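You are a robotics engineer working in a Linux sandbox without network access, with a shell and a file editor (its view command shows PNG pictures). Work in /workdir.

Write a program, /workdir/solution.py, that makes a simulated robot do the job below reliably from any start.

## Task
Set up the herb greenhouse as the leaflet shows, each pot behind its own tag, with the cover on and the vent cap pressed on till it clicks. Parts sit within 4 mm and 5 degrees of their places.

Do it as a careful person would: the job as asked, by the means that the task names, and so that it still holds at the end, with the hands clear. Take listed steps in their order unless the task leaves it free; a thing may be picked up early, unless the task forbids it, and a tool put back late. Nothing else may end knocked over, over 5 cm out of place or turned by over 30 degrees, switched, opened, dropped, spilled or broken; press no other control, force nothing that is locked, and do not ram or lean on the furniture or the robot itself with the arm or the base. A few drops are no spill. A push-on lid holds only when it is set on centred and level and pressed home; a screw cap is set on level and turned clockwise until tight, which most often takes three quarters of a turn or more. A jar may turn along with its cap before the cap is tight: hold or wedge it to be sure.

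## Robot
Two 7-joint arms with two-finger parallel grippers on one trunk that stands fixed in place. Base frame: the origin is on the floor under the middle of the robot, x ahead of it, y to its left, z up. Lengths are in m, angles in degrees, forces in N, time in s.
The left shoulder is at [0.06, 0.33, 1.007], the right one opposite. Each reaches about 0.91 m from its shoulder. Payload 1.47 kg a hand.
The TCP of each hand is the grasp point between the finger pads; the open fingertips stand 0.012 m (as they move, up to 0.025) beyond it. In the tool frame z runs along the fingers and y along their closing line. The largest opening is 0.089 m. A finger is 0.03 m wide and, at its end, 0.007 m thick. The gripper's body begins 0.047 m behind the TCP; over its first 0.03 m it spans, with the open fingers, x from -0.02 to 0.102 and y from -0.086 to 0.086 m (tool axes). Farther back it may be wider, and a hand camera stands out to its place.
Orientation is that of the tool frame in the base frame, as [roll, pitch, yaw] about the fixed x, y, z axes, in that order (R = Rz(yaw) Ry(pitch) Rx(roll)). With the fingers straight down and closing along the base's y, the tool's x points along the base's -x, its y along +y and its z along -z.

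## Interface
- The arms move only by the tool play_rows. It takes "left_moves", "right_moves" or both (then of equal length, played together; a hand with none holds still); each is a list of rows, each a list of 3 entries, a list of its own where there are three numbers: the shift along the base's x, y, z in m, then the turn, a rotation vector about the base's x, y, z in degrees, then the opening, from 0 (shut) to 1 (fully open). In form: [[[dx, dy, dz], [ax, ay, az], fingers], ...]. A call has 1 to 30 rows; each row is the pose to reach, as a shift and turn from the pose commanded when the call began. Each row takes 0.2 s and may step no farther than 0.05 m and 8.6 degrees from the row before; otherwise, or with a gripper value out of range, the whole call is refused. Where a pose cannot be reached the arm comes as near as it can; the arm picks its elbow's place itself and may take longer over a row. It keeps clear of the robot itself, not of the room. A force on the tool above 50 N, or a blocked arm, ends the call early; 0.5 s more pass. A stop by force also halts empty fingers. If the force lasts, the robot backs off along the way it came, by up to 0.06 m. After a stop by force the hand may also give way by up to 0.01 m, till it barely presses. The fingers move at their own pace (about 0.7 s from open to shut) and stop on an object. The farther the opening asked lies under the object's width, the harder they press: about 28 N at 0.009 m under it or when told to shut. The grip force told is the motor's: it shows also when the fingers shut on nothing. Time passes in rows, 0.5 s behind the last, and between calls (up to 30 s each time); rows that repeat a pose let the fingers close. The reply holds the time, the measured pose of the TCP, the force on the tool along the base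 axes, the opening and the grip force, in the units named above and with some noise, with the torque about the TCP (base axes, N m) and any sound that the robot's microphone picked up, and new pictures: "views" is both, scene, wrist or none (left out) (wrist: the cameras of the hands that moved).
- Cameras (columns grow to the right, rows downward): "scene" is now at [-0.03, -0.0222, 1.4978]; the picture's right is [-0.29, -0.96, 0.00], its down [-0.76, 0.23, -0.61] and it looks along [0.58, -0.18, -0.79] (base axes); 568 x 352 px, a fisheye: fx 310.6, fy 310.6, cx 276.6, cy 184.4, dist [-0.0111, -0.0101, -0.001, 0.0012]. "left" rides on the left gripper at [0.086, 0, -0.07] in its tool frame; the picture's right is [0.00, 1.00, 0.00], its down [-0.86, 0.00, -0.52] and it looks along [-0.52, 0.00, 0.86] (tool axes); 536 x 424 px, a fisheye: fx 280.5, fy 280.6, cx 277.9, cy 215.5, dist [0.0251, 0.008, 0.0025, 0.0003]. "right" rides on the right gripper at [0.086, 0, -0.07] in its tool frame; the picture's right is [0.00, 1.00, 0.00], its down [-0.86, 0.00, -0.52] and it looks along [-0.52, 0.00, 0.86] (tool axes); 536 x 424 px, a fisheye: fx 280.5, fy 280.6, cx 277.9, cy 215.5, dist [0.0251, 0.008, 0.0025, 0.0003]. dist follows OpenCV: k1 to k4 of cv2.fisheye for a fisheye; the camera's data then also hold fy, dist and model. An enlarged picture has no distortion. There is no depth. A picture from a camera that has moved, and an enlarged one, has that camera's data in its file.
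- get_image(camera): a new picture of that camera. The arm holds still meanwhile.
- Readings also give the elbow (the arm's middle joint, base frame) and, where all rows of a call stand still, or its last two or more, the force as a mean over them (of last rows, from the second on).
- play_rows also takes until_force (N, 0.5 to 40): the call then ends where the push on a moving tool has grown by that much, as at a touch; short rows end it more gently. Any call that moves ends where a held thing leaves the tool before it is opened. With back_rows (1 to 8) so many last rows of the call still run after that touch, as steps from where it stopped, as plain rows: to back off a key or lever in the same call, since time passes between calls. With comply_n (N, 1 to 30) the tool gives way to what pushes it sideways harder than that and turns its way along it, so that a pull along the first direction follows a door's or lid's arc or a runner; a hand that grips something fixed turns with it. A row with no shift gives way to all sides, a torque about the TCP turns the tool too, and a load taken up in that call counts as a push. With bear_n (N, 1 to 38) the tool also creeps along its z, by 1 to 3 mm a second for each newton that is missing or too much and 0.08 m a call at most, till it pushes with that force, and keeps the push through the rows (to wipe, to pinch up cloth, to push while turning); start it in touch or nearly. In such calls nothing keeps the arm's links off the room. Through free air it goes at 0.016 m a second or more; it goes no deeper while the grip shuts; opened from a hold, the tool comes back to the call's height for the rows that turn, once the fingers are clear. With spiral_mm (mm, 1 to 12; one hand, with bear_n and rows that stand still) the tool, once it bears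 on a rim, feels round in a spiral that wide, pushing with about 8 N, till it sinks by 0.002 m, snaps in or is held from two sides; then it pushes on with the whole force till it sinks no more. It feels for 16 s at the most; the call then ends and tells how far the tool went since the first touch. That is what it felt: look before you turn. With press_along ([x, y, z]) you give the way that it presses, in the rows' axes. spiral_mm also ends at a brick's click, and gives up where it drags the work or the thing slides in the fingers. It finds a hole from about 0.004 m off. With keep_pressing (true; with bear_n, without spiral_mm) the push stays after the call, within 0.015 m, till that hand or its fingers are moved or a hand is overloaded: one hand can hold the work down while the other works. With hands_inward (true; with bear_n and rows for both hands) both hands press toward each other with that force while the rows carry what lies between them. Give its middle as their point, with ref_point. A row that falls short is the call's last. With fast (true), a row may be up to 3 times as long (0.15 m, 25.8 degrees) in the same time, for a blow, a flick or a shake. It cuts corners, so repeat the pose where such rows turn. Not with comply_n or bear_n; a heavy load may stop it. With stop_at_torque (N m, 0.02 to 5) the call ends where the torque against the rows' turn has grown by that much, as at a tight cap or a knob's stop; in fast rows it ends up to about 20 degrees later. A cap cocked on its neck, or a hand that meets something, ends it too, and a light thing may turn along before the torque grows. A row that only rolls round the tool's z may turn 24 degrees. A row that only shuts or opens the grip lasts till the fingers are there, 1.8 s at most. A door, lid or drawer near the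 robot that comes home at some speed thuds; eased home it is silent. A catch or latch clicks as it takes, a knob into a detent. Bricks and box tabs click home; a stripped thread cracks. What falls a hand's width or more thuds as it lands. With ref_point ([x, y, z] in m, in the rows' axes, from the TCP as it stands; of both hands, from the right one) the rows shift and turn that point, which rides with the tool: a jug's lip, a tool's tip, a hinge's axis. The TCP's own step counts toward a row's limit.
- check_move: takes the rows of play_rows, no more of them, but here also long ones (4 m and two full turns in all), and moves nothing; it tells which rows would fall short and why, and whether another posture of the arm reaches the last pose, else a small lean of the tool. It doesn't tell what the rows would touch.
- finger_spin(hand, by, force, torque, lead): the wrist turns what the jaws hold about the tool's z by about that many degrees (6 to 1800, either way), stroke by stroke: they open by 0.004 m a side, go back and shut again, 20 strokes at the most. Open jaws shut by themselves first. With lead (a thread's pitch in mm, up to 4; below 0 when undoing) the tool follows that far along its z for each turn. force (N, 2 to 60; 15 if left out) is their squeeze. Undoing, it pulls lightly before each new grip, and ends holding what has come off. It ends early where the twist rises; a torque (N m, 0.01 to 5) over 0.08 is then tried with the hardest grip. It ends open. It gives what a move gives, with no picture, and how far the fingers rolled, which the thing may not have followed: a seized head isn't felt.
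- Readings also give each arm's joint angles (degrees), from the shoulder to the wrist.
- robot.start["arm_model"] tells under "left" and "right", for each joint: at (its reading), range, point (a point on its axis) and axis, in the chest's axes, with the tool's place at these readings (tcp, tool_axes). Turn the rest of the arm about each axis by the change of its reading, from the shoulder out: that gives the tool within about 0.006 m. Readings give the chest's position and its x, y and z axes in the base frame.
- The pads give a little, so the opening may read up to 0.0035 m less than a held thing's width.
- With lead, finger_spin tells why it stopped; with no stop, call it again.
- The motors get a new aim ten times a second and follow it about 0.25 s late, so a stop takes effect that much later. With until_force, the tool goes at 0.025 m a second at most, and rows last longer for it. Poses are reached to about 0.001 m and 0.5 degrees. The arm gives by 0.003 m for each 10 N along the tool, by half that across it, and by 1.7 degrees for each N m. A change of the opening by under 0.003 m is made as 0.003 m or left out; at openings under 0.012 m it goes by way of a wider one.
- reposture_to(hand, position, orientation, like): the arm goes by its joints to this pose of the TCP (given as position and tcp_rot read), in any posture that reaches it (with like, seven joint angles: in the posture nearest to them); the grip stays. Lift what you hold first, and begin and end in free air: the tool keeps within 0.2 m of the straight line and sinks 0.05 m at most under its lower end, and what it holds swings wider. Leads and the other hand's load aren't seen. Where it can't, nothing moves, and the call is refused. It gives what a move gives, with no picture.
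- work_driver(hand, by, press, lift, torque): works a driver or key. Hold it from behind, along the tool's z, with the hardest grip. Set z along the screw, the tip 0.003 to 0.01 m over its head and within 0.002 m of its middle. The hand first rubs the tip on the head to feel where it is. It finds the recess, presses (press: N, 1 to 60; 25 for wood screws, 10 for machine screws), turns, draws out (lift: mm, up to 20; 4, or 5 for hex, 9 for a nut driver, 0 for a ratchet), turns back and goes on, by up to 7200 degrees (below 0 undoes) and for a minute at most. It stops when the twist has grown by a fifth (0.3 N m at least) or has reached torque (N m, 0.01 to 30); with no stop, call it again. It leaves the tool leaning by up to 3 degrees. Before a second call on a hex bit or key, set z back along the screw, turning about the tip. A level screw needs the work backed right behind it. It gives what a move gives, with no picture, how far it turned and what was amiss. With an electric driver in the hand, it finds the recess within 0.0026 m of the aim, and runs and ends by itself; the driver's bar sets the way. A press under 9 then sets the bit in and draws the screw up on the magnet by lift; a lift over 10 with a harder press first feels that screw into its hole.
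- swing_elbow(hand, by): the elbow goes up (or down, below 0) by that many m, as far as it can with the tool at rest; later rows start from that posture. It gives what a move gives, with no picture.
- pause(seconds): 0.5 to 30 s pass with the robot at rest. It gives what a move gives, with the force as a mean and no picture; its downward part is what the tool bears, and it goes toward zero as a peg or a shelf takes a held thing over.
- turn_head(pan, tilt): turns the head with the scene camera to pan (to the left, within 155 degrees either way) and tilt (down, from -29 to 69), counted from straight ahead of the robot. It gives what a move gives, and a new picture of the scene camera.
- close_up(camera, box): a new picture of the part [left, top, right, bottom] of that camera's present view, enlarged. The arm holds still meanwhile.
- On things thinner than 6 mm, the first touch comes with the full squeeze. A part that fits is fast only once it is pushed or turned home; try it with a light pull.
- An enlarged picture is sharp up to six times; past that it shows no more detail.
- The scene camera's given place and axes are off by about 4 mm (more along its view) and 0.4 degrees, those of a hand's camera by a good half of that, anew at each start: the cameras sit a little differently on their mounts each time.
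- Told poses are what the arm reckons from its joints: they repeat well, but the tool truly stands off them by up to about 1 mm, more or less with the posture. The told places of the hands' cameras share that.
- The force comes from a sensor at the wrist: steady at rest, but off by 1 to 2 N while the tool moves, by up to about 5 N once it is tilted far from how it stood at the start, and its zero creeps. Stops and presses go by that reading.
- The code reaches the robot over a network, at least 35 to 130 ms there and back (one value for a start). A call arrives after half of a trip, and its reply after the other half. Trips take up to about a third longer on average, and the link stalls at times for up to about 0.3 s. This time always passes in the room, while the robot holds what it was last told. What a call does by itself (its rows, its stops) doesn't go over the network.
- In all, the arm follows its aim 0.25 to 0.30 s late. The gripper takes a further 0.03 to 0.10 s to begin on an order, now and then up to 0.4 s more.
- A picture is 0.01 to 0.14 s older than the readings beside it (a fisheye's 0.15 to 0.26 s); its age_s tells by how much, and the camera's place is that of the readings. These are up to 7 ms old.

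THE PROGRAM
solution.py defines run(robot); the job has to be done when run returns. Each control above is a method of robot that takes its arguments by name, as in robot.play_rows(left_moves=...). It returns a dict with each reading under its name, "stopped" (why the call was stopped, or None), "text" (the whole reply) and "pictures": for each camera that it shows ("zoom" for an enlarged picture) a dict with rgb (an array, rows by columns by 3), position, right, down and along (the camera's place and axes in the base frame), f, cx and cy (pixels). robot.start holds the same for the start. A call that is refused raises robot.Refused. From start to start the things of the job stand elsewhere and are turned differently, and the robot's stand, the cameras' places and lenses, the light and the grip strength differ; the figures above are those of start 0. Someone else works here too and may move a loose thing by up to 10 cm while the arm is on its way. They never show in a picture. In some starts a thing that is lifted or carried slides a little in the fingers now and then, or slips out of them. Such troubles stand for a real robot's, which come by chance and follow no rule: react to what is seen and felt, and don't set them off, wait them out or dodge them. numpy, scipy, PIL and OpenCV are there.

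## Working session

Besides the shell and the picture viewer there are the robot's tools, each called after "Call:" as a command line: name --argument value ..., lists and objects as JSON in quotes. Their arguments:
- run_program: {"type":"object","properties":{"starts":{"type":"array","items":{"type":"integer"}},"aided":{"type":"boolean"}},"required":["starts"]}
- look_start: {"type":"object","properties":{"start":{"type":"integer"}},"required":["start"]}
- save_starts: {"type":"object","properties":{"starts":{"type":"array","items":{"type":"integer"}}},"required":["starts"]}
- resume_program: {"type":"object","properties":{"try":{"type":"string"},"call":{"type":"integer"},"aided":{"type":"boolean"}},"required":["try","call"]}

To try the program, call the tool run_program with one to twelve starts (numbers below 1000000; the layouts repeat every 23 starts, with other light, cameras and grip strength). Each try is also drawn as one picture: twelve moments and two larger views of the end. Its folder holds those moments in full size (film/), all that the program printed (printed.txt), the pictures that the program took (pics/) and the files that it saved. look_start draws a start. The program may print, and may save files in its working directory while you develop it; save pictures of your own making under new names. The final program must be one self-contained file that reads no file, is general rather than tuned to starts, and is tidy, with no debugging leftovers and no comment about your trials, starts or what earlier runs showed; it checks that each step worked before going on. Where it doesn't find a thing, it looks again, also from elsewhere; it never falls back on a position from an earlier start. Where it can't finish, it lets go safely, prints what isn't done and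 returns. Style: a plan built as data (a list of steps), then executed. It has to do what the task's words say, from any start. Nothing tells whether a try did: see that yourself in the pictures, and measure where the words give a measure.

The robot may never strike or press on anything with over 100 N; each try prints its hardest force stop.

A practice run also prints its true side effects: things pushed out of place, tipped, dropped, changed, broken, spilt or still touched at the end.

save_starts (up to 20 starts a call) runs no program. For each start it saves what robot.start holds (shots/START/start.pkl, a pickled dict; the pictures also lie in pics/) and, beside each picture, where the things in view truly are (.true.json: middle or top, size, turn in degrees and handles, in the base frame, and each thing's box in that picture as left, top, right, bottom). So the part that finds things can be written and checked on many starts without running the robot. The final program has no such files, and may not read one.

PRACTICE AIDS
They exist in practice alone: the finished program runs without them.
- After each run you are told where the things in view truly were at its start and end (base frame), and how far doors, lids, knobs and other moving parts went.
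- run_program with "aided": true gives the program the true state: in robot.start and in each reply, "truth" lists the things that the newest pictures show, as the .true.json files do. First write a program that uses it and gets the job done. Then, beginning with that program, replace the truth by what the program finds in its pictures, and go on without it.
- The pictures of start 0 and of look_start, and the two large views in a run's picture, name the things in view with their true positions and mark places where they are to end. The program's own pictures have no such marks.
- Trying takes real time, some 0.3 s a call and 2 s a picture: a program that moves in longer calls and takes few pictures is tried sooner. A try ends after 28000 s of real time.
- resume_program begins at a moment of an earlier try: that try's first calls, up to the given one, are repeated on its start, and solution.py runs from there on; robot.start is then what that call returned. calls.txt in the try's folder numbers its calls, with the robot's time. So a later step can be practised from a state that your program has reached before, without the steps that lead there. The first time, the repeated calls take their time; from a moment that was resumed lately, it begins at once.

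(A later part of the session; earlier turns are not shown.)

```bash
cd /workdir && cat src/f_parts.py src/g_arm.py
```

```text
# ---------------------------------------------------------------- the parts
# Each part's frame has z up and its origin in the middle of its underside (the deck's: of its top face).
# x runs from front to back when the part is in place; the long sides and the tags' faces run along y.

HERBS = {"basil": "red", "chives": "blue", "sage": "yellow"}
TABLE, BOARD, RAILS = 0.74, 0.010, 0.012
TROUGH_SIZE, TROUGH_WALL = (0.120, 0.280, 0.062), 0.0045
DECK_SIZE, DECK_SEAT = (0.106, 0.266, 0.003), 0.0537
BAYS, HOLE_X, HOLE_RADIUS = (0.078, 0.0, -0.078), 0.014, 0.0243
SLOT_X, SOCKET_TOP = -0.0362, 0.0125
POT_RADIUS, POT_HEIGHT, POT_COLLAR, POT_DEPTH, PLANT_TOP = 0.027, 0.054, 0.042, 0.040, 0.078
TAG_WIDTH, TAG_HEIGHT, TAG_NECK, STEM_WIDTH, TAG_THICKNESS = 0.0356, 0.050, 0.024, 0.0115, 0.003
COVER_SIZE, NECK_RADIUS, NECK_TOP = (0.105, 0.265, 0.077), 0.014, 0.097
CAP_RADIUS, CAP_HEIGHT, CAP_DEPTH, VENT_RING = 0.0185, 0.014, 0.007, 0.0093

ROUND, EITHER_WAY = range(0, 360, 15), (0, 180)
ALL_ROUND = np.array([(0, 0), (0, 0), (1, 0), (-1, 0), (0, 1), (0, -1), (1, 1), (-1, -1), (1, -1), (-1, 1)])
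TO_AND_FRO = np.array([(x, 0) for x in (0, 0, -1, 1, -2, 2, -3, 3)])

# A way to lie: the poses over a table at z = 0, the outlines to search for, and those for a close look.
# A part in a steady rest is level, on one of the supports that it may have at first.
Rest = namedtuple("Rest", "poses outlines close steady")
# solids: convex bodies. spins: the turns about z that leave it alike. cell: the step of a search.
# supports: the heights on which it may stand. stable: the pitches in which it can be laid down.
# held, seated: what shows of it in these states. holder: what stays behind when it is taken.
# vents: how many holes tell its top from an underside of the same shape. clear: one can see through it.
Shape = namedtuple("Shape", "solids colour spins cell supports stable rests held seated holder vents clear",
                   defaults=[(), 0, False])
# The jaws close on point along one of the axes, and reach past it by depth. pitches: the least, the best
# and the largest lean of the fingers against the part's z when it is set on its seat.
Hold = namedtuple("Hold", "point axes depth width opening release pitches")
# The part is looked at from standoff (nearer, higher) and at the heights over its seat, where mark shows
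# the seat. It is lowered to sink, or up to drop higher where the hand needs room, and must come down to
# within slack. offsets: where to try. Under the height entry it is in its guide already.
Setting = namedtuple("Setting", "standoff heights mark sink drop slack offsets entry", defaults=[0])


def laid(solids, level, yaw, pitch=0, roll=0):
    """The pose in which a part, so turned, has its middle over the origin and its lowest point on level."""
    rotation = Rotation.from_euler("ZXY", (yaw, roll, pitch), degrees=True).as_matrix()
    points = np.vstack(solids) @ rotation.T
    return pose_of((*-(points.min(0) + points.max(0))[:2] / 2, level - points[:, 2].min()), rotation)


def rests(solids, outlines, levels, yaws, leans=((0, 0),), close=None, steady=False):
    return [Rest([laid(solids, level, yaw, *lean) for yaw in yaws], outlines, close or outlines, steady)
            for level in levels for lean in leans]


def sides(turns):
    return [turn(side * UP)[:, 1] for side in turns]


def make_trough():
    x, y, z = np.multiply(TROUGH_SIZE, (0.5, 0.5, 1))
    walls = [box((s * x, s * (x - TROUGH_WALL)), (-y, y), (0, z)) for s in (1, -1)]
    walls += [box((-x, x), (s * y, s * (y - TROUGH_WALL)), (0, z)) for s in (1, -1)]
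    outlines = [Outline("green", rounded(2 * x, 2 * y, 0.006, (0.002, z - 0.001)))]
    ways = rests(walls, outlines, [0], range(-90, 90, 5), steady=True)
    return Part("trough", Shape(walls, None, EITHER_WAY, 0.004, [0], (), ways, (), outlines))


def make_deck(trough):
    raised = [box((-0.018, 0.018), (y - 0.002, y + 0.002), (0, 0.027)) for y in (-0.118, 0.118)]
    raised += [box((SLOT_X - 0.006, SLOT_X + 0.006), (y - 0.0125, y + 0.0125), (0, SOCKET_TOP)) for y in BAYS]
    plate = np.vstack([rectangle(*DECK_SIZE[:2], z) for z in (0.0, -DECK_SIZE[2])])
    solids = [plate] + raised
    holes = [Outline("not white", circle(HOLE_RADIUS, 0, HOLE_X, y), behind=raised) for y in BAYS]
    slots = [Outline("dark", rectangle(0.004, 0.013, SOCKET_TOP, SLOT_X, y)) for y in BAYS]
    outlines = holes + slots + [Outline("white", plate[:4], behind=raised)]
    ways = rests(solids, outlines, (BOARD + RAILS, BOARD / 2), range(0, 360, 5), steady=True)
    ways += rests(solids, outlines, (0.005, 0.045), range(0, 360, 6), [(0, 0), (25, 0), (-25, 0), (0, 15), (0, -15)])
    ways += rests(solids, outlines, [0.005], range(0, 360, 6), [(50, 0), (-50, 0)])
    shape = Shape(solids, None, [0], 0.003, (0, BOARD, BOARD + RAILS), (), ways, outlines, holes + slots)
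    hold = Hold((SLOT_X, 0, 0.0067), sides(EITHER_WAY), 0.0057, 0.024, 0.040, 0.036, (8, 25, 45))
    setting = Setting((0.04, 0.05), (0.025,), (), -0.006, 0.001, 0.003, 0.0015 * ALL_ROUND)
    return Part("deck", shape, [hold], setting, trough, DECK_SEAT * UP)


def make_pot(herb, deck):
    colour = HERBS[herb]
    collar = cylinder(POT_RADIUS, POT_COLLAR, POT_HEIGHT)
    cone = np.vstack([circle(0.0235, POT_COLLAR), circle(0.017, 0.0)])
    body = np.vstack([collar, circle(0.017, 0.0)])
    soil = Outline("dark", circle(POT_RADIUS - 0.0025, POT_HEIGHT))
    standing, hanging = [soil, Outline(colour, body)], [soil, Outline(colour, collar)]
    lying = [Outline(colour, collar, behind=[cone]), Outline(colour, cone, behind=[collar])]
    ways = rests([body], standing, [BOARD / 2], [0], steady=True)
    ways += rests([body], hanging, [DECK_SEAT - POT_DEPTH], [0]) + rests([body], standing, [DECK_SEAT], [0])
    ways += rests([body], lying, (0.005, 0.03, 0.055), ROUND, [(77, 0)])
    ways += rests([body], standing, (0.005, 0.035), range(0, 360, 30), [(25, 0), (50, 0)])
    shape = Shape([body, cylinder(0.014, POT_HEIGHT, PLANT_TOP)], colour, ROUND, 0.002, (0, BOARD), (0, 77), ways,
                  standing, hanging)
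    hold = Hold((0, 0, 0.048), sides(ROUND), 0.011, 2 * POT_RADIUS, 0.074, 0.061, (0, 25, 65))
    setting = Setting((0.04, 0.09), (0.05,), [Outline("not white", circle(HOLE_RADIUS, POT_DEPTH))],
                      0.001, 0.02, 0.008, 0.003 * ALL_ROUND)
    return Part(herb + " pot", shape, [hold], setting, deck, (HOLE_X, 0, -POT_DEPTH))


def make_tag(herb, deck):
    colour, half, stem = HERBS[herb], TAG_WIDTH / 2, STEM_WIDTH / 2
    profiles = ([(half, TAG_NECK), (half, TAG_HEIGHT - 0.0033), (half - 0.001, TAG_HEIGHT - 0.001),
                 (half - 0.0033, TAG_HEIGHT)], [(0.003, 0.0), (stem, 0.005), (stem, TAG_NECK)])
    solids = [np.vstack([box((-TAG_THICKNESS / 2, TAG_THICKNESS / 2), (-y, y), (z,)) for y, z in profile])
              for profile in profiles]
    head, foot = (Outline(colour, body, behind=[other]) for body, other in (solids, solids[::-1]))
    ways = rests(solids, [head], [BOARD], range(-90, 90, 15), steady=True)
    ways += rests(solids, [head], [DECK_SEAT + SOCKET_TOP - TAG_NECK], range(-90, 90, 15))
    ways += rests(solids, [head, foot], (0.005, 0.03, 0.055), ROUND,
                  [(90, 0), (55, 0), (125, 0), (20, 0), (160, 0), (90, 40), (90, -40), (0, 90)])
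    shape = Shape(solids, colour, EITHER_WAY, 0.002, [BOARD], [90], ways, [head, foot], [head],
                  holder=[box((-0.008, 0.008), (-0.012, 0.012), (0, 0.026))])
    holds = [Hold((0, 0, 0.040), sides(EITHER_WAY), 0.013, TAG_WIDTH, 0.050, 0.044, (0, 22, 66)),
             Hold((0, 0, 0.012), sides(EITHER_WAY), 0.003, STEM_WIDTH, 0.024, 0.024, ()),
             Hold((0, 0, TAG_HEIGHT / 2), [UP, -UP], 0.003, TAG_HEIGHT, 0.062, 0.062, ())]
    setting = Setting((0.0, 0.07), (0.036, 0.028), [Outline("dark", rectangle(0.004, 0.013, TAG_NECK))],
                      -0.003, 0.009, 0.003, 0.0005 * TO_AND_FRO, 0.019)
    return Part(herb + " tag", shape, holds, setting, deck, (SLOT_X, 0, SOCKET_TOP - TAG_NECK))


def make_cover(trough):
    """The clear walls look grey; through the roof, their lower edge frames a lighter patch."""
    length, width = COVER_SIZE[0] - 0.004, COVER_SIZE[1] - 0.004
    solids = [np.vstack([rectangle(*COVER_SIZE[:2], z) for z in (0, COVER_SIZE[2])]),
              cylinder(NECK_RADIUS, COVER_SIZE[2], NECK_TOP)]
    vent = Outline("dark", circle(0.011, NECK_TOP))
    walls = [Outline("grey", rounded(length, width, 0.003, (0.0, COVER_SIZE[2] - 0.001))), vent]
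    ways = rests(solids, walls, [BOARD / 2], range(-90, 90, 5), close=[vent], steady=True)
    ways += rests(solids, walls, (0.005, 0.06), range(0, 360, 6), [(0, 0), (20, 0), (0, 12)], close=[vent])
    shape = Shape(solids, None, EITHER_WAY, 0.003, (0, BOARD), (), ways,
                  [Outline("light", rectangle(length, width, 0.0015)), vent], [vent], clear=True)
    hold = Hold((0, 0, COVER_SIZE[2] + 0.010), sides(ROUND), 0.007, 2 * NECK_RADIUS, 0.05, 0.05, (8, 26, 45))
    setting = Setting((0.0, 0.065), (0.06,), (), -0.006, 0.001, 0.0028, 0.0015 * ALL_ROUND)
    return Part("cover", shape, [hold], setting, trough, DECK_SEAT * UP)


def make_cap(cover):
    solids = [cylinder(CAP_RADIUS, 0, CAP_HEIGHT)]
    top = [Outline("green", circle(CAP_RADIUS - 0.0002, CAP_HEIGHT - 0.001))]
    whole = [Outline("green", cylinder(CAP_RADIUS - 0.0002, 0.0005, CAP_HEIGHT - 0.001))]
    levels = (0.005, 0.03, DECK_SEAT + COVER_SIZE[2])
    ways = rests(solids, top, [BOARD / 2], [0], steady=True)
    ways += rests(solids, whole, levels, [0]) + rests(solids, whole, levels, ROUND, [(30, 0), (90, 0)])
    shape = Shape(solids, "green", ROUND, 0.002, (0, BOARD), (0, 90), ways, top, top, vents=8)
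    hold = Hold((0, 0, 0.007), sides(ROUND), 0.0055, 2 * CAP_RADIUS, 0.06, 0.05, (0, 20, 65))
    setting = Setting((0.04, 0.017), (0.013,), [Outline("dark", circle(0.011, CAP_DEPTH))],
                      -0.003, 0.001, 0.003, 0.001 * ALL_ROUND)
    return Part("cap", shape, [hold], setting, cover, (NECK_TOP - CAP_DEPTH) * UP)


class Part:
    def __init__(self, name, shape, holds=(), setting=None, base=None, seat=(0, 0, 0)):
        self.name, self.shape, self.holds, self.setting = name, shape, holds, setting
        self.base, self.seat = base, pose_of(seat)
        self.skin = skin(shape.solids, 0.03 * norm(np.ptp(np.vstack(shape.solids), axis=0)))
        self.centre = (self.skin.min(0) + self.skin.max(0)) / 2
        self.radius = norm(self.skin - self.centre, axis=1).max()
        self.pose = self.first_pose = None
        self.rest, self.views = None, []
        self.placed, self.upset, self.height_known = base is None, False, False

    def solids(self):
        return [place(self.pose, body) for body in self.shape.solids]

    def middle(self):
        return place(self.pose, self.centre)

    def spread(self, shift, tilt, yaw):
        """How far off each coordinate of its pose may be; an upright round part has no yaw to find."""
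        yaw = yaw if tilt or self.shape.spins is not ROUND else 0
        return [shift, shift, 0 if self.height_known else shift, tilt, tilt, yaw]

    def flipped(self, pose):
        return pose @ nudged(np.eye(4), np.array([0, 0, 0, 180, 0, 0]), self.centre)

    def alike(self, pose, flips=False):
        """Of the poses in which it would look the same, the one nearest to the last."""
        poses = [one @ upright((0, 0, 0), spin) for one in (pose, self.flipped(pose))[:1 + flips]
                 for spin in self.shape.spins]
        return min(poses, key=lambda one: norm((one - self.pose)[:3, :3]))

    def seat_pose(self):
        return self.base.pose @ self.seat


def make_parts():
    """All parts by name. The bay of each pot and tag is filled in from the leaflet."""
    trough = make_trough()
    deck, cover = make_deck(trough), make_cover(trough)
    herbs = [make(herb, deck) for make in (make_pot, make_tag) for herb in HERBS]
    return {part.name: part for part in (trough, deck, *herbs, cover, make_cap(cover))}


def paper_corners(view):
    """The corners of the largest sheet of paper in a view, the lower ones first and the left of each pair first."""
    rgb = cv2.GaussianBlur(view.rgb, (0, 0), 1.0)
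    paper = has_tint(rgb, "pale") & (rgb.min(-1) > 0.6 * np.percentile(rgb.min(-1), 95))
    patches = cv2.findContours(cv2.erode(np.uint8(paper), np.ones((5, 5))), cv2.RETR_EXTERNAL, cv2.CHAIN_APPROX_NONE)[0]
    if not patches:
        raise Trouble("the leaflet is nowhere to be seen")
    border = max(patches, key=cv2.contourArea)[:, 0]
    return border[(border @ [(-1, 1, -1, 1), (1, 1, -1, -1)]).argmax(0)]


def leaning_sheet(view, corners, table):
    """Level strips that follow a sheet which stands on the table."""
    eye = view.pose[:3, 3]
    rays = np.column_stack([(corners - view.middle) / view.focal, np.ones(4)]) @ view.pose[:3, :3].T
    foot = eye + rays[:2] * (table - eye[2]) / rays[:2, 2:]
    top = eye + rays[2:] * (np.linalg.pinv(rays[2:].T * (1, -1)) @ (foot[0] - foot[1]))[:, None]
    edges = np.linspace(foot, top, 12)
    return [np.vstack(pair) for pair in zip(edges, edges[1:])]


def herbs_on_leaflet(view, corners):
    """The herbs from left to right as the leaflet's largest drawing of the pots has them."""
    rgb = cv2.GaussianBlur(view.rgb, (0, 0), 1.0)
    sheet = cv2.fillConvexPoly(np.zeros(rgb.shape[:2], np.float32), cv2.convexHull(corners), 1.0)
    width = int(np.ptp(corners[:, 0])) + 1
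    masks = [cv2.GaussianBlur(sheet * has_tint(rgb, colour), (0, 0), width / 100) for colour in HERBS.values()]
    group = cv2.minMaxLoc(np.prod([cv2.GaussianBlur(mask, (0, 0), width / 25) for mask in masks], axis=0))[3]
    near = cv2.circle(np.zeros_like(sheet), group, width // 10, 1.0, cv2.FILLED)
    spots = {herb: cv2.minMaxLoc(near * (1.5 * mask - 0.5 * sum(masks)))[3] for herb, mask in zip(HERBS, masks)}
    herbs = sorted(spots, key=spots.get)
    steps = np.diff([spots[herb] for herb in herbs], axis=0) / width
    if (steps[:, 0] < 0.02).any() or (np.abs(steps) > 0.09).any():
        raise Trouble("the leaflet can't be made out")
    return herbs


# ---------------------------------------------------------------- the arms

FULL_OPENING, FINGER_HALF_WIDTH = 0.0888, 0.015
UPPER_ARM, FOREARM, WRIST_OFFSET, HAND_LENGTH = 0.2977, 0.351, 0.076, 0.2468
ELBOW_UP = (0, 20, 0, 90, 0, 50, 0)
CAMERA_MOUNT = pose_of((0.0857, 0.0, -0.0703), turn((0, -31.15, 0)) @ turn((0, 0, 90)))
FINGER_SKIN = skin([box((-0.015, 0.015), (0, 0.007), (-0.006, 0)), box((-0.015, 0.015), (0, 0.011), (-0.04, -0.006))], 0.005)
FINGER_SKIN = np.vstack([FINGER_SKIN, skin([box((-0.018, 0.018), (0, 0.03), (-0.075, -0.034))], 0.012)])
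PALM_SKIN = np.vstack([skin([box((-0.02, 0.102), (-0.086, 0.086), (-0.077, -0.047))], 0.018),
                       skin([box((-0.05, 0.11), (-0.07, 0.07), (-0.25, -0.077))], 0.035)])
# The straight edges of an open finger as the hand's camera sees them, in the tool frame.
FINGER_EDGES = np.array([
    [[12.0, -69.8, -45.4], [12.0, -62.1, -37.7]], [[15.0, -53.0, -29.0], [15.0, -52.9, -11.9]],
    [[15.0, -51.9, -2.4], [15.0, -51.9, 10.3]], [[15.0, -51.0, 10.25], [15.0, -47.2, 10.25]],
    [[9.4, -44.3, 10.2], [-10.5, -44.3, 10.15]], [[-14.2, -44.3, 7.5], [-14.2, -44.3, -22.6]]]) / 1000


def lean(azimuth, tilt, roll=0.0):
    """Tool axes with the fingers down, leaning by tilt toward azimuth, and the camera on that side."""
    return Rotation.from_euler("ZXY", (azimuth, roll, -tilt), degrees=True).as_matrix() * (1, -1, -1)


def lean_of(tool):
    azimuth, roll, pitch = Rotation.from_matrix(tool[:3, :3] * (1, -1, -1)).as_euler("ZXY", degrees=True)
    return np.array([azimuth, -pitch, roll])


def finger_length(width):
    """How far the fingertips stand beyond the TCP at an opening."""
    return float(np.sqrt(0.055 ** 2 - (width / 2 - 0.009) ** 2) - 0.030)


def pinch(point, width, depth, azimuth, tilt, roll=0.0, off=0.0):
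    """The tool pose that has the fingertips' low corner depth under point.

    At point's height, it lies off the middle of the pads by that share of their breadth.
    """
    level, axes = lean(azimuth, 0, roll), lean(azimuth, tilt, roll)
    way, slope = (1 if tilt >= 0 else -1), np.tan(np.radians(abs(tilt) + 0.01))
    behind = depth * slope
    ahead = min(depth / slope, 2 * FINGER_HALF_WIDTH * np.hypot(1, slope) - behind)
    corner = point + level @ (way * (behind - ahead) / 2 + off * (behind + ahead), 0, depth)
    return pose_of(corner - axes @ (-way * FINGER_HALF_WIDTH, 0, finger_length(width)), axes)


def hand_points(*widths):
    """Points all over the hand, with the fingers at each of the widths, in the tool frame."""
    finger = np.vstack([FINGER_SKIN + (0, width / 2, finger_length(width)) for width in widths])
    return np.vstack([finger, finger * (1, -1, 1), PALM_SKIN])


def close_up(robot, camera, wide, points):
    """A picture of the part of a wide view that holds the points, enlarged where that is possible."""
    pixels = wide.project(points)
    size = np.array(wide.rgb.shape[1::-1])
    half = int(max(np.ptp(pixels, axis=0).max() / 2, 46))
    if half > 0.4 * size[1]:
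        return robot.get_image(camera=camera)["pictures"][camera]
    middle = np.clip((pixels.min(0) + pixels.max(0)) / 2, half, size - half).astype(int)
    return robot.close_up(camera=camera, box=np.append(middle - half, middle + half).tolist())["pictures"]["zoom"]


class Arm:
    def __init__(self, robot, side):
        self.robot, self.side = robot, side
        self.shoulder = np.add(robot.start["chest position"], robot.start["arm_model"][side]["point"][1])
        self.home = pose_of((0.45, 1.6 * self.shoulder[1], 1.05), lean(0, 10))
        self.lens = View(robot.start["pictures"][side])
        self.mount, self.mount_support = CAMERA_MOUNT, 0.0
        self.load = self.hold = self.held = None
        self.stuck = False
        self.read(robot.start)
        self.aim, self.opening = self.pose, self.width

    def read(self, reply):
        axes = Rotation.from_euler("xyz", reply[self.side + "_tcp_rot"], degrees=True).as_matrix()
        self.pose = pose_of(reply[self.side + "_position"], axes)
        self.width, self.joints = reply[self.side + "_width"], reply[self.side + "_joint angles"]
        self.force = np.array(reply.get(self.side + "_mean force", reply[self.side + "_wrist_force"]))
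        if self.load:
            self.load.pose = self.pose @ self.held
        return reply

    def strain(self, tool):
        """How awkward a pose, or each of a stack, is with the elbow up: 0 if easy, over 1 if hardly reached."""
        along = tool[..., :3, 2]
        flange, elbow = tool[..., :3, 3] - HAND_LENGTH * along, self.shoulder
        for _ in range(3):
            side = unit(elbow - flange - dot(elbow - flange, along) * along)
            wrist = flange + WRIST_OFFSET * side
            reach, line = norm(wrist - self.shoulder, axis=-1, keepdims=True), unit(wrist - self.shoulder)
            run = np.clip((reach ** 2 + UPPER_ARM ** 2 - FOREARM ** 2) / (2 * reach), -UPPER_ARM, UPPER_ARM)
            elbow = self.shoulder + run * line + np.sqrt(UPPER_ARM ** 2 - run ** 2) * unit(UP - line[..., 2:] * line)
        bend, twist = np.degrees(np.arccos(np.clip([dot(unit(wrist - elbow), along), -dot(side, tool[..., :3, 0])], -1, 1)))
        excess = [(reach - 0.6) / 0.04, (reach - 0.63) / 0.008, (0.35 - reach) / 0.05, (38 - bend) / 20,
                  (twist - 80) / 110, (twist - 140) / 15, (TABLE + 0.12 - wrist[..., 2:]) / 0.04]
        return (np.maximum(excess, 0) ** 2).sum(0)[..., 0]

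    def effort(self, tool):
        """The strain of coming down to a pose."""
        return np.maximum(self.strain(tool), self.strain(pose_of(0.07 * UP) @ tool))

    def contorted(self):
        """Whether the arm has been stopped, or its wrist is nearly straight or has flipped over."""
        return self.stuck or self.joints[5] < 12 or abs(self.joints[4]) > 70

    def posture(self, tool):
        """A pose's position and lean, with the azimuth counted the way that the wrist can turn."""
        azimuth, tilt, roll = lean_of(tool)
        return np.array([*tool[:3, 3], nearest(azimuth, heading(tool[:3, 3] - self.shoulder), 360), tilt, roll])

    def send(self, steps, **options):
        fingers = float(np.clip(self.opening / FULL_OPENING, 0, 1))
        rows = [[step[:3].tolist(), step[3:].tolist(), fingers] for step in steps]
        return self.read(self.robot.play_rows(**{self.side + "_moves": rows}, **options))

    def play(self, poses, **options):
        """Plays one call's poses and tells whether it ended at a touch that was asked for."""
        stopped = self.send([between(self.aim, pose) for pose in poses], **options)["stopped"] or ""
        miss = between(poses[-1], self.pose)
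        arrived = not stopped and norm(miss[:3]) < 0.0015 and norm(miss[3:]) < 1
        self.aim = nudged(poses[-1], 0.3 * miss) if arrived else self.pose
        if self.load and ("left the tool" in stopped or self.width < self.hold.width / 3):
            part, self.load = self.load, None
            raise Trouble(f"the {part.name} slipped out of the fingers")
        if "as much as was asked" in stopped:
            return True
        if stopped or norm(miss[:3]) > 0.008 or norm(miss[3:]) > 4:
            self.stuck = True
            raise Trouble(f"the {self.side} arm fell short of its aim ({stopped or 'out of reach'})")
        return False

    def move(self, *path, step=0.045, settle=2, **options):
        """Goes along straight lines through the path's poses, easing in and out; True after a touch."""
        path = (self.aim,) + path
        legs = [between(a, b) for a, b in zip(path, path[1:])]
        marks = np.cumsum([0] + [max(norm(leg[:3]) / step, norm(leg[3:]) / 7.5, 1e-6) for leg in legs])
        rows = np.arange(1, int(marks[-1]) + 4)
        pace = np.cumsum(np.minimum(3, np.minimum(rows, rows[::-1])))
        poses = []
        for at in np.interp(pace / pace[-1] * marks[-1], marks, range(len(marks))):
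            leg = min(int(at), len(legs) - 1)
            poses.append(nudged(path[leg], (at - leg) * legs[leg]))
        poses += [path[-1]] * settle
        return any(self.play(call, **options) for call in np.array_split(poses, (len(poses) + 29) // 30))

    def rise(self, height):
        self.move(shifted(self.aim, height * UP), step=0.02, settle=1)

    def grip(self, opening):
        self.opening = opening
        self.play([self.aim] * 2)

    def go_home(self):
        angles = Rotation.from_matrix(self.home[:3, :3]).as_euler("xyz", degrees=True)
        self.read(self.robot.reposture_to(hand=self.side, position=self.home[:3, 3].tolist(),
                                          orientation=angles.tolist(), like=list(ELBOW_UP)))
        self.aim, self.stuck = self.pose, False

    def look(self, points=None):
        """The hand camera's view, enlarged round the points if there are any."""
        self.lens.pose = self.pose @ self.mount
        if points is None:
            picture = self.robot.get_image(camera=self.side)["pictures"][self.side]
        else:
            picture = close_up(self.robot, self.side, self.lens, points)
        half, tip = self.width / 2, finger_length(self.width) - 0.0015
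        bodies = [box((-0.03, 0.035), (-0.05, 0.05), (-0.08, -0.047))]
        for s in (1, -1):
            bodies.append(box((-FINGER_HALF_WIDTH, FINGER_HALF_WIDTH), (s * half, s * (half + 0.009)), (-0.05, tip)))
            bodies.append(box((-0.018, 0.018), (s * (half + 0.006), s * (half + 0.03)), (-0.06, tip - 0.034)))
        return View(picture, self.pose @ self.mount, [place(self.pose, body) for body in bodies])

    def calibrate(self, view):
        """Finds how the camera sits on the hand from where a wide view has the open fingers."""
        bare = copy(view)
        bare.blockers = []
        edges = [Outline("dark", e, True) for edge in FINGER_EDGES for e in (edge, edge[::-1] * (1, -1, 1))]
        found = fit([bare], self.pose, edges, [0.004] * 3 + [0.2] * 3, (0.005, 0.002, 0.001, 0.0005))
        if found.support > self.mount_support:
            self.mount, self.mount_support = inv(found.pose) @ view.pose, found.support
            view.pose = self.pose @ self.mount
```

```bash
cd /workdir && sed -n 1,345p src/h_job.py
```

```text
# ---------------------------------------------------------------- finding the parts

Find = namedtuple("Find", "score pose rest")
POOR_FIT, GOOD_FIT, SURE_FIT = 0.4, 0.55, 0.85
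COARSE, FINE = (0.006, 0.003, 0.0015), (0.004, 0.002, 0.001, 0.0005)
SEARCH_PASSES = ((3, 2, 1, 0.8), (1.2, 1, 0.8))
HEAD_POSES = ((0, 44), (12, 50), (-12, 38))
SURVEY_AT, SURVEY_RADIUS = [np.array((0.69, y, TABLE)) for y in (0.15, -0.15, 0.45, -0.45)], 0.22
HOVER_TILTS, HOVER_SHIFTS = range(15, 55, 5), (0, 0.07, -0.07)
CARRY_GAP, CARRY_MARGIN = 0.02, 0.014


def merit(found, enough=0.6):
    return found.support * min(1.0, found.seen / enough)


def best_of(finds):
    return max(finds, key=lambda find: find.score, default=Find(0.0, None, None))


def around(pose, outlines, margin):
    """The corners of a box round the outlines of a part."""
    points = place(pose, np.vstack([outline.points for outline in outlines]))
    return box(*zip(points.min(0) - margin, points.max(0) + margin))


class Workbench:
    """What is known of the parts, and the means to look for them."""

    def __init__(self, robot):
        self.robot = robot
        self.arms = [Arm(robot, "left"), Arm(robot, "right")]
        self.worker = None
        self.parts = make_parts()
        self.trough = self.parts["trough"]
        self.table = TABLE
        self.fixtures = {}
        self.head_turns = 0

    def others(self, part):
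        return [other for other in self.parts.values() if other is not part and other.pose is not None]

    def obstacles(self, part):
        """All that is known to stand on the table, but for one part."""
        groups = [other.solids() for other in self.others(part)] + list(self.fixtures.values())
        return [body for group in groups for body in group]

    def retire(self, arm):
        """Takes an empty hand to its place at the side, and the arm into its usual posture."""
        if arm is self.worker:
            with suppress(Trouble):
                self.travel(arm, arm.home)
        arm.go_home()

    def use(self, arm):
        """Parks the other arm, or both."""
        for idle in self.arms:
            if idle is not arm and norm(between(idle.aim, idle.home)[:3]) > 0.01:
                self.retire(idle)
        self.worker = arm

    def travel(self, arm, goal, descend=True):
        """Takes the hand and its load straight up, across with a gap over all that is in the way, and down."""
        body = hand_points(max(arm.width, arm.opening))
        if arm.load:
            body = np.vstack([body, place(arm.held, arm.load.skin)])
        start, end = arm.posture(arm.aim), arm.posture(goal)
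        count = int(max(norm((end - start)[:3]) / 0.01, norm((end - start)[3:]) / 4)) + 2
        line = np.array([pose_of(at[:3], lean(*at[3:])) for at in np.linspace(start, end, count)])
        relief = Relief(self.obstacles(arm.load), self.table + BOARD, CARRY_MARGIN)
        lifts = np.maximum(0, CARRY_GAP - relief.gap(place(line, body)))
        ramps = 0.015 * np.maximum(0, np.abs(np.arange(count) - np.arange(count)[:, None]) - 1)
        path = [shifted(pose, lift * UP) for pose, lift in zip(line, (lifts - ramps).max(1))]
        arm.move(*path, goal if descend else path[-1], step=0.03 if arm.load else 0.04, settle=3)

    def hover(self, part, point, distance, earlier=()):
        """Brings a hand's camera over a point, where it has a clear view that differs from the earlier ones."""
        relief = Relief(self.obstacles(part), self.table)
        ring, steps = point + circle(0.5 * part.radius, 0, count=12), np.linspace(0.05, 0.6, 20)[:, None, None]
        choices = []
        for arm, tilt, shift in product(self.arms, HOVER_TILTS, HOVER_SHIFTS):
            axes = lean(heading(point - arm.shoulder), tilt)
            pose = pose_of(point - axes @ (distance * arm.mount[:3, 2] + arm.mount[:3, 3] + (0, shift, 0)), axes)
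            eye = place(pose, arm.mount[:3, 3])
            hidden = np.mean(relief.gap(np.swapaxes(ring + steps * (eye - ring), 0, 1)) < 0)
            sameness = sum(max(0, 1 - norm((eye - view.pose[:3, 3])[:2]) / 0.14) for view in earlier)
            cost = arm.strain(pose) + 1.5 * (arm is not self.worker) + 2 * hidden + sameness + 3 * abs(shift)
            choices.append((cost, arm, pose))
        _, arm, pose = min(choices, key=lambda choice: choice[0])
        self.use(arm)
        if arm.contorted():
            self.retire(arm)
        arm.opening = FULL_OPENING
        self.travel(arm, pose, descend=False)
        if arm.mount_support < 0.9:
            arm.calibrate(arm.look())
        return arm

    def masked(self, view, part):
        """A view without the other parts of the same colour."""
        colour = part.shape.colour
        return view.past(body for other in self.others(part) if colour and other.shape.colour == colour
                         for body in other.solids())

    def judge(self, views, part, pose, rest, reaches):
        """Fits a part that is taken to lie in a certain way."""
        found = fit(views, pose, rest.outlines, part.spread(0.005, 0 if rest.steady else 8, 5), reaches, part.centre)
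        score, colour = merit(found), part.shape.colour
        if colour:
            score *= min(1.0, 0.4 + 1.5 * max(painted(view, found.pose, rest.outlines, colour) for view in views))
        return Find(score, found.pose, rest)

    def search(self, view, part, middle, radius):
        """The likenesses of a part within radius of middle; in any pose if it may have been upset."""
        view, cell = self.masked(view, part), part.shape.cell
        origin, finds = pose_of((*middle[:2], self.table)), []
        for steady in (True, False) if part.upset else (True,):
            peaks = [Find(score, pose, rest) for rest in part.shape.rests if rest.steady == steady
                     for score, pose in sweep(view, rest.outlines, origin @ np.array(rest.poses), radius, cell, 4)]
            for peak in sorted(peaks, key=lambda find: -find.score)[:4 if steady else 8]:
                find = best_of(self.judge([view], part, peak.pose, peak.rest, cell * np.array(reaches))
                               for reaches in SEARCH_PASSES)
                finds.append(find._replace(pose=self.levelled(view, part, find, peak.pose[2, 3])))
        return sorted(finds, key=lambda find: -find.score)

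    def levelled(self, view, part, find, level):
        """One view tells distance poorly: slides a find along the line of sight to where it can rest."""
        if view.from_afar:
            return view.slid(find.pose, level)
        lowest = part.skin[:, 2].min()
        for support in part.shape.supports if find.rest.steady else ():
            if -0.0075 < find.pose[2, 3] + lowest - self.table - support < 0.0025:
                return view.slid(find.pose, self.table + support - lowest)
        return find.pose

    def look_round(self):
        """The head camera's view with the arms out of the way, from a new head pose each time."""
        self.use(None)
        pan, tilt = HEAD_POSES[self.head_turns % len(HEAD_POSES)]
        self.head_turns += 1
        return View(self.robot.turn_head(pan=pan, tilt=tilt)["pictures"]["scene"])

    def survey(self, *parts):
        """Finds parts roughly, anywhere on the table, with the head's camera."""
        wide, square = self.look_round(), rectangle(2 * SURVEY_RADIUS, 2 * SURVEY_RADIUS, 0.03)
        views = [View(close_up(self.robot, "scene", wide, square + middle)) for middle in SURVEY_AT]
        for part in parts:
            find = best_of(find for view, middle in zip(views, SURVEY_AT)
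                           for find in self.search(view, part, middle, SURVEY_RADIUS))
            if find.score > POOR_FIT:
                self.note(part, find.pose)

    def note(self, part, pose):
        """Takes down where a part is; all that sits in the trough goes with it."""
        if part is self.trough:
            pose = upright(pose[:3, 3], nearest(yaw_of(pose), 0, 180))
            self.table = pose[2, 3]
        if part.placed and part.pose is not None:
            for other in self.others(part):
                if other.placed:
                    other.pose = pose @ inv(part.pose) @ other.pose
        if not part.placed and not part.upset:
            part.first_pose = pose
            self.fixtures[part.name] = [place(pose, body) for body in part.shape.holder]
        part.pose = pose

    def look_closer(self, part, guess, wide):
        """Fits a part to enlarged views from two sides."""
        middle, views = place(guess.pose, part.centre), []
        for _ in range(2):
            arm = self.hover(part, middle, 0.19 + 0.45 * part.radius, views or [wide])
            views.append(self.masked(arm.look(middle + box(*[(-part.radius - 0.01, part.radius + 0.01)] * 3)), part))
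        finds = [guess] + [find for view in views for find in self.search(view, part, middle, 0.025)[:4]]
        finds = [self.judge(views, part, find.pose, find.rest, reaches)
                 for find in finds for reaches in ((0.008,) + COARSE + (0.001,), (0.002, 0.001, 0.001))]
        return best_of(find._replace(score=find.score + 0.04 * find.rest.steady) for find in finds), views

    def right_way_up(self, views, part, pose):
        """Tells a part's top from its underside by whether its ring of vent holes shows."""
        if not (part.shape.vents and part.upset):
            return pose
        slants = sorted(((unit((view.pose - pose)[:3, 3]) @ pose[:3, 2], view) for view in views),
                        key=lambda pair: -abs(pair[0]))
        faces = [(pose if slant > 0 else part.flipped(pose), view) for slant, view in slants if abs(slant) > 0.4]
        for face, view in faces:
            if ripple(view, place(face, circle(VENT_RING, CAP_HEIGHT, count=64)), part.shape.vents) > 0.035:
                return face
        return part.flipped(faces[0][0]) if faces else part.alike(pose, flips=True)

    def places_to_look(self, part):
        """Where it was; where the head's camera sees it; then all along the table. With each, how far to stand off."""
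        for anew in (False, True):
            if anew:
                self.survey(part)
            yield from ((part.middle(), farther) for farther in (1.0, 1.4, 1.4))
        yield from ((point, 1.7) for point in SURVEY_AT)

    def find(self, part):
        """Finds a part exactly, with a hand's camera."""
        wides = []
        for point, farther in self.places_to_look(part):
            wides.append(self.hover(part, point, farther * (0.2 + 0.45 * part.radius), wides).look())
            find, views = best_of(self.search(wides[-1], part, point, 0.12 * farther)), wides[-1:]
            if find.score > POOR_FIT and (part.upset or find.score < GOOD_FIT):
                find, views = self.look_closer(part, find, wides[-1])
            if find.score > GOOD_FIT:
                self.note(part, part.alike(self.right_way_up(views, part, find.pose)))
                part.rest, part.views, part.height_known = find.rest, views, part is self.trough
                return
            part.upset = part is not self.trough
        raise Trouble(f"the {part.name} is nowhere to be seen")


# ---------------------------------------------------------------- choosing grips

# The hand meets the part with a lean (azimuth, tilt, roll, share off the pads' middle) and brings it to target.
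# Its purpose is "seat", "aside" (to a free place) or "shove" (with one finger, off what it lies against).
Move = namedtuple("Move", "cost purpose arm hold lean target", defaults=[None] * 5)
NO_MOVE = Move(np.inf)
TILTS = range(-35, 65, 5)
EASY, AWKWARD, HOPELESS = 1.8, 2.8, 6.0
SHOVE = 0.03


class Picks(namedtuple("Picks", "leans tools costs")):
    """Ways for the hand to meet a part."""

    def only(self, which):
        return Picks(*(column[which] for column in self))


def cheapest(moves):
    return min(moves, key=lambda move: move.cost, default=NO_MOVE)


def shove_inset(hold):
    """How far the open hand stands off centre when one finger is over the part's edge."""
    return (hold.opening - 0.65 * hold.width) / 2


class Chooser:
    """Weighs the ways to take a part and to set it down, among the things that stand on the table."""

    def __init__(self, bench, part, failures=()):
        self.bench, self.part, self.failures = bench, part, failures
        self.near, self.wide = (Relief(bench.obstacles(part), bench.table, margin) for margin in (0, 0.006))
        self.firsts = [other.first_pose[:3, 3] for other in bench.parts.values() if other.first_pose is not None]
        self.front = min(first[0] for first in self.firsts)

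    def tool(self, pose, hold, angles):
        """The tool's pose for a grip, as deep as what lies under the part allows."""
        point = place(pose, hold.point)
        floor = max(self.near.under(point), place(pose, self.part.skin)[:, 2].min())
        return pinch(point, hold.width, np.clip(point[2] - floor - 0.001, 0.001, hold.depth), *angles)

    def crowding(self, tools, widths, allowed):
        """The cost of a hand's being near things, where it may stay higher by allowed."""
        points = place(tools, hand_points(*widths))
        lift, wide_lift = (np.maximum(0, -relief.gap(points)) for relief in (self.near, self.wide))
        beyond = np.maximum(0, lift - allowed)
        return (np.minimum(lift, allowed) / 0.012 + np.minimum(beyond / 0.001, 2 + beyond / 0.005)
                + 0.4 * np.minimum(1, (wide_lift - lift) / 0.01))

    def reachable(self, arm, pose, hold):
        """The leans with which an arm can reach for the part in a pose."""
        axes = [axis for axis in np.array(hold.axes) @ pose[:3, :3].T if abs(axis[2]) < 0.65]
        leans = np.array([(heading(axis) - 90, tilt, np.degrees(np.arcsin(axis[2])), off) for axis in axes
                          for tilt in TILTS for off in ((0, 0.3, -0.3) if self.part.upset else (0,))]).reshape(-1, 4)
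        tools = np.array([self.tool(pose, hold, angles) for angles in leans]).reshape(-1, 4, 4)
        costs = arm.effort(tools) + np.abs(leans[:, 3]) + (leans[:, 2] / 50) ** 2
        costs += 0.4 * (self.bench.worker not in (None, arm))
        feasible = costs < HOPELESS / 2
        for failed in self.failures[-3:]:
            likeness = np.maximum(0, 1 - norm(tools[:, :3, :3] - failed[:3, :3], axis=(1, 2)) / 0.7)
            costs += 1.2 * likeness * (apart(failed, pose) < 0.07)
        return Picks(leans, tools, costs).only(feasible)

    def picks(self, arm, pose, hold):
        picks = self.reachable(arm, pose, hold)
        spare = 1.0 * (hold is not self.part.holds[0])
        return picks._replace(costs=picks.costs + self.crowding(picks.tools, (hold.opening, hold.width), 0.001) + spare)

    def carry(self, purpose, arm, pose, hold, picks, target):
        """The cheapest of the picks for bringing the part from pose to target, in any spin that fits."""
        targets = np.array([target @ upright((0, 0, 0), spin) for spin in self.part.shape.spins])
        ends = targets[:, None] @ inv(pose) @ picks.tools
        swing = np.abs(ends[..., :3, :3] - picks.tools[:, :3, :3]).sum((-1, -2))
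        costs = picks.costs + arm.effort(ends) + 0.03 * swing + 4 * ends[..., 2, 1] ** 2
        spins, rows = np.unravel_index(np.argsort(costs, axis=None)[:400], costs.shape)
        allowed = self.part.setting.drop if purpose == "seat" else 0.004
        costs = costs[spins, rows] + self.crowding(ends[spins, rows], (hold.release, hold.width), allowed)
        return cheapest(Move(cost, purpose, arm, hold, picks.leans[row], targets[spin])
                        for cost, spin, row in zip(costs, spins, rows))

    def to_seat(self, pose):
        part, hold = self.part, self.part.holds[0]
        least, best, most = hold.pitches
        moves = []
        for arm in self.bench.arms:
            leans, tools, costs = self.picks(arm, pose, hold)
            up = pose[:3, 2] @ tools[:, :3, :3]
            pitch = np.degrees(np.arctan2(up[:, 0], -up[:, 2]))
            costs = costs + 0.8 * (1 - 1 / (1 + ((pitch - best) / 18) ** 2))
            picks = Picks(leans, tools, costs).only((pitch > least - 1) & (pitch < most + 1))
            moves.append(self.carry("seat", arm, pose, hold, picks, part.seat_pose()))
        return cheapest(moves)

    def free_poses(self, pitches):
        """Poses on free parts of the table: in front of the trough, and where parts stood at first."""
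        part, bench = self.part, self.bench
        if not part.shape.stable:
            return [part.first_pose]
        spots = [(self.front, bench.trough.pose[1, 3] + y, bench.table) for y in (0, 0.07, -0.07)]
        spots += [(x, y, bench.table + BOARD) for x, y, _ in self.firsts]
        poses = [pose_of(spot) @ laid(part.shape.solids, 0, yaw, pitch) for spot in spots for pitch in pitches
                 for yaw in (range(0, 360, 30) if pitch % 180 else [0])]
        swollen = part.centre + 1.3 * (part.skin - part.centre)
        return [pose for pose in poses if self.wide.gap(place(pose, swollen)) > -0.012]

    def to_better_place(self):
        """The move to a free place that is cheapest together with the move from there to the seat."""
        part, best = self.part, NO_MOVE
        ways = [(arm, hold, self.picks(arm, part.pose, hold)) for arm in self.bench.arms for hold in part.holds]
        ways = [(arm, hold, picks.only(np.argsort(picks.costs)[:150])) for arm, hold, picks in ways]
        moves = [cheapest(self.carry("aside", arm, part.pose, hold, picks, target) for arm, hold, picks in ways)
                 for target in self.free_poses(part.shape.stable)]
        for move in sorted(moves, key=lambda move: move.cost)[:40]:
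            if move.cost < min(best.cost, HOPELESS):
                best = cheapest([best, move._replace(cost=move.cost + self.to_seat(move.target).cost)])
        return best

    def shove(self):
        """The best way to push the part to where it has more room, and not toward the table's edge."""
        part, hold = self.part, self.part.holds[0]
        body, hand, moves = place(part.pose, part.skin), hand_points(hold.opening), []
        roomy = Relief(self.bench.obstacles(part), self.bench.table, 0.02)
        for arm in self.bench.arms:
            for (angles, tool, cost), side in product(zip(*self.reachable(arm, part.pose, hold)), (1, -1)):
                way = side * unit(tool[:3, 1] * (1, 1, 0))
                path = place(tool, hand) + way * (shove_inset(hold) + np.linspace(0, SHOVE, 4))[:, None, None]
                lift = max(0, -self.near.gap(path).min()) / np.ptp(body[:, 2])
                end = body + SHOVE * way
                cost += 3 * max(0, lift - 0.2) + 10 * max(0, lift - 0.5) + (angles[2] / 15) ** 2
```

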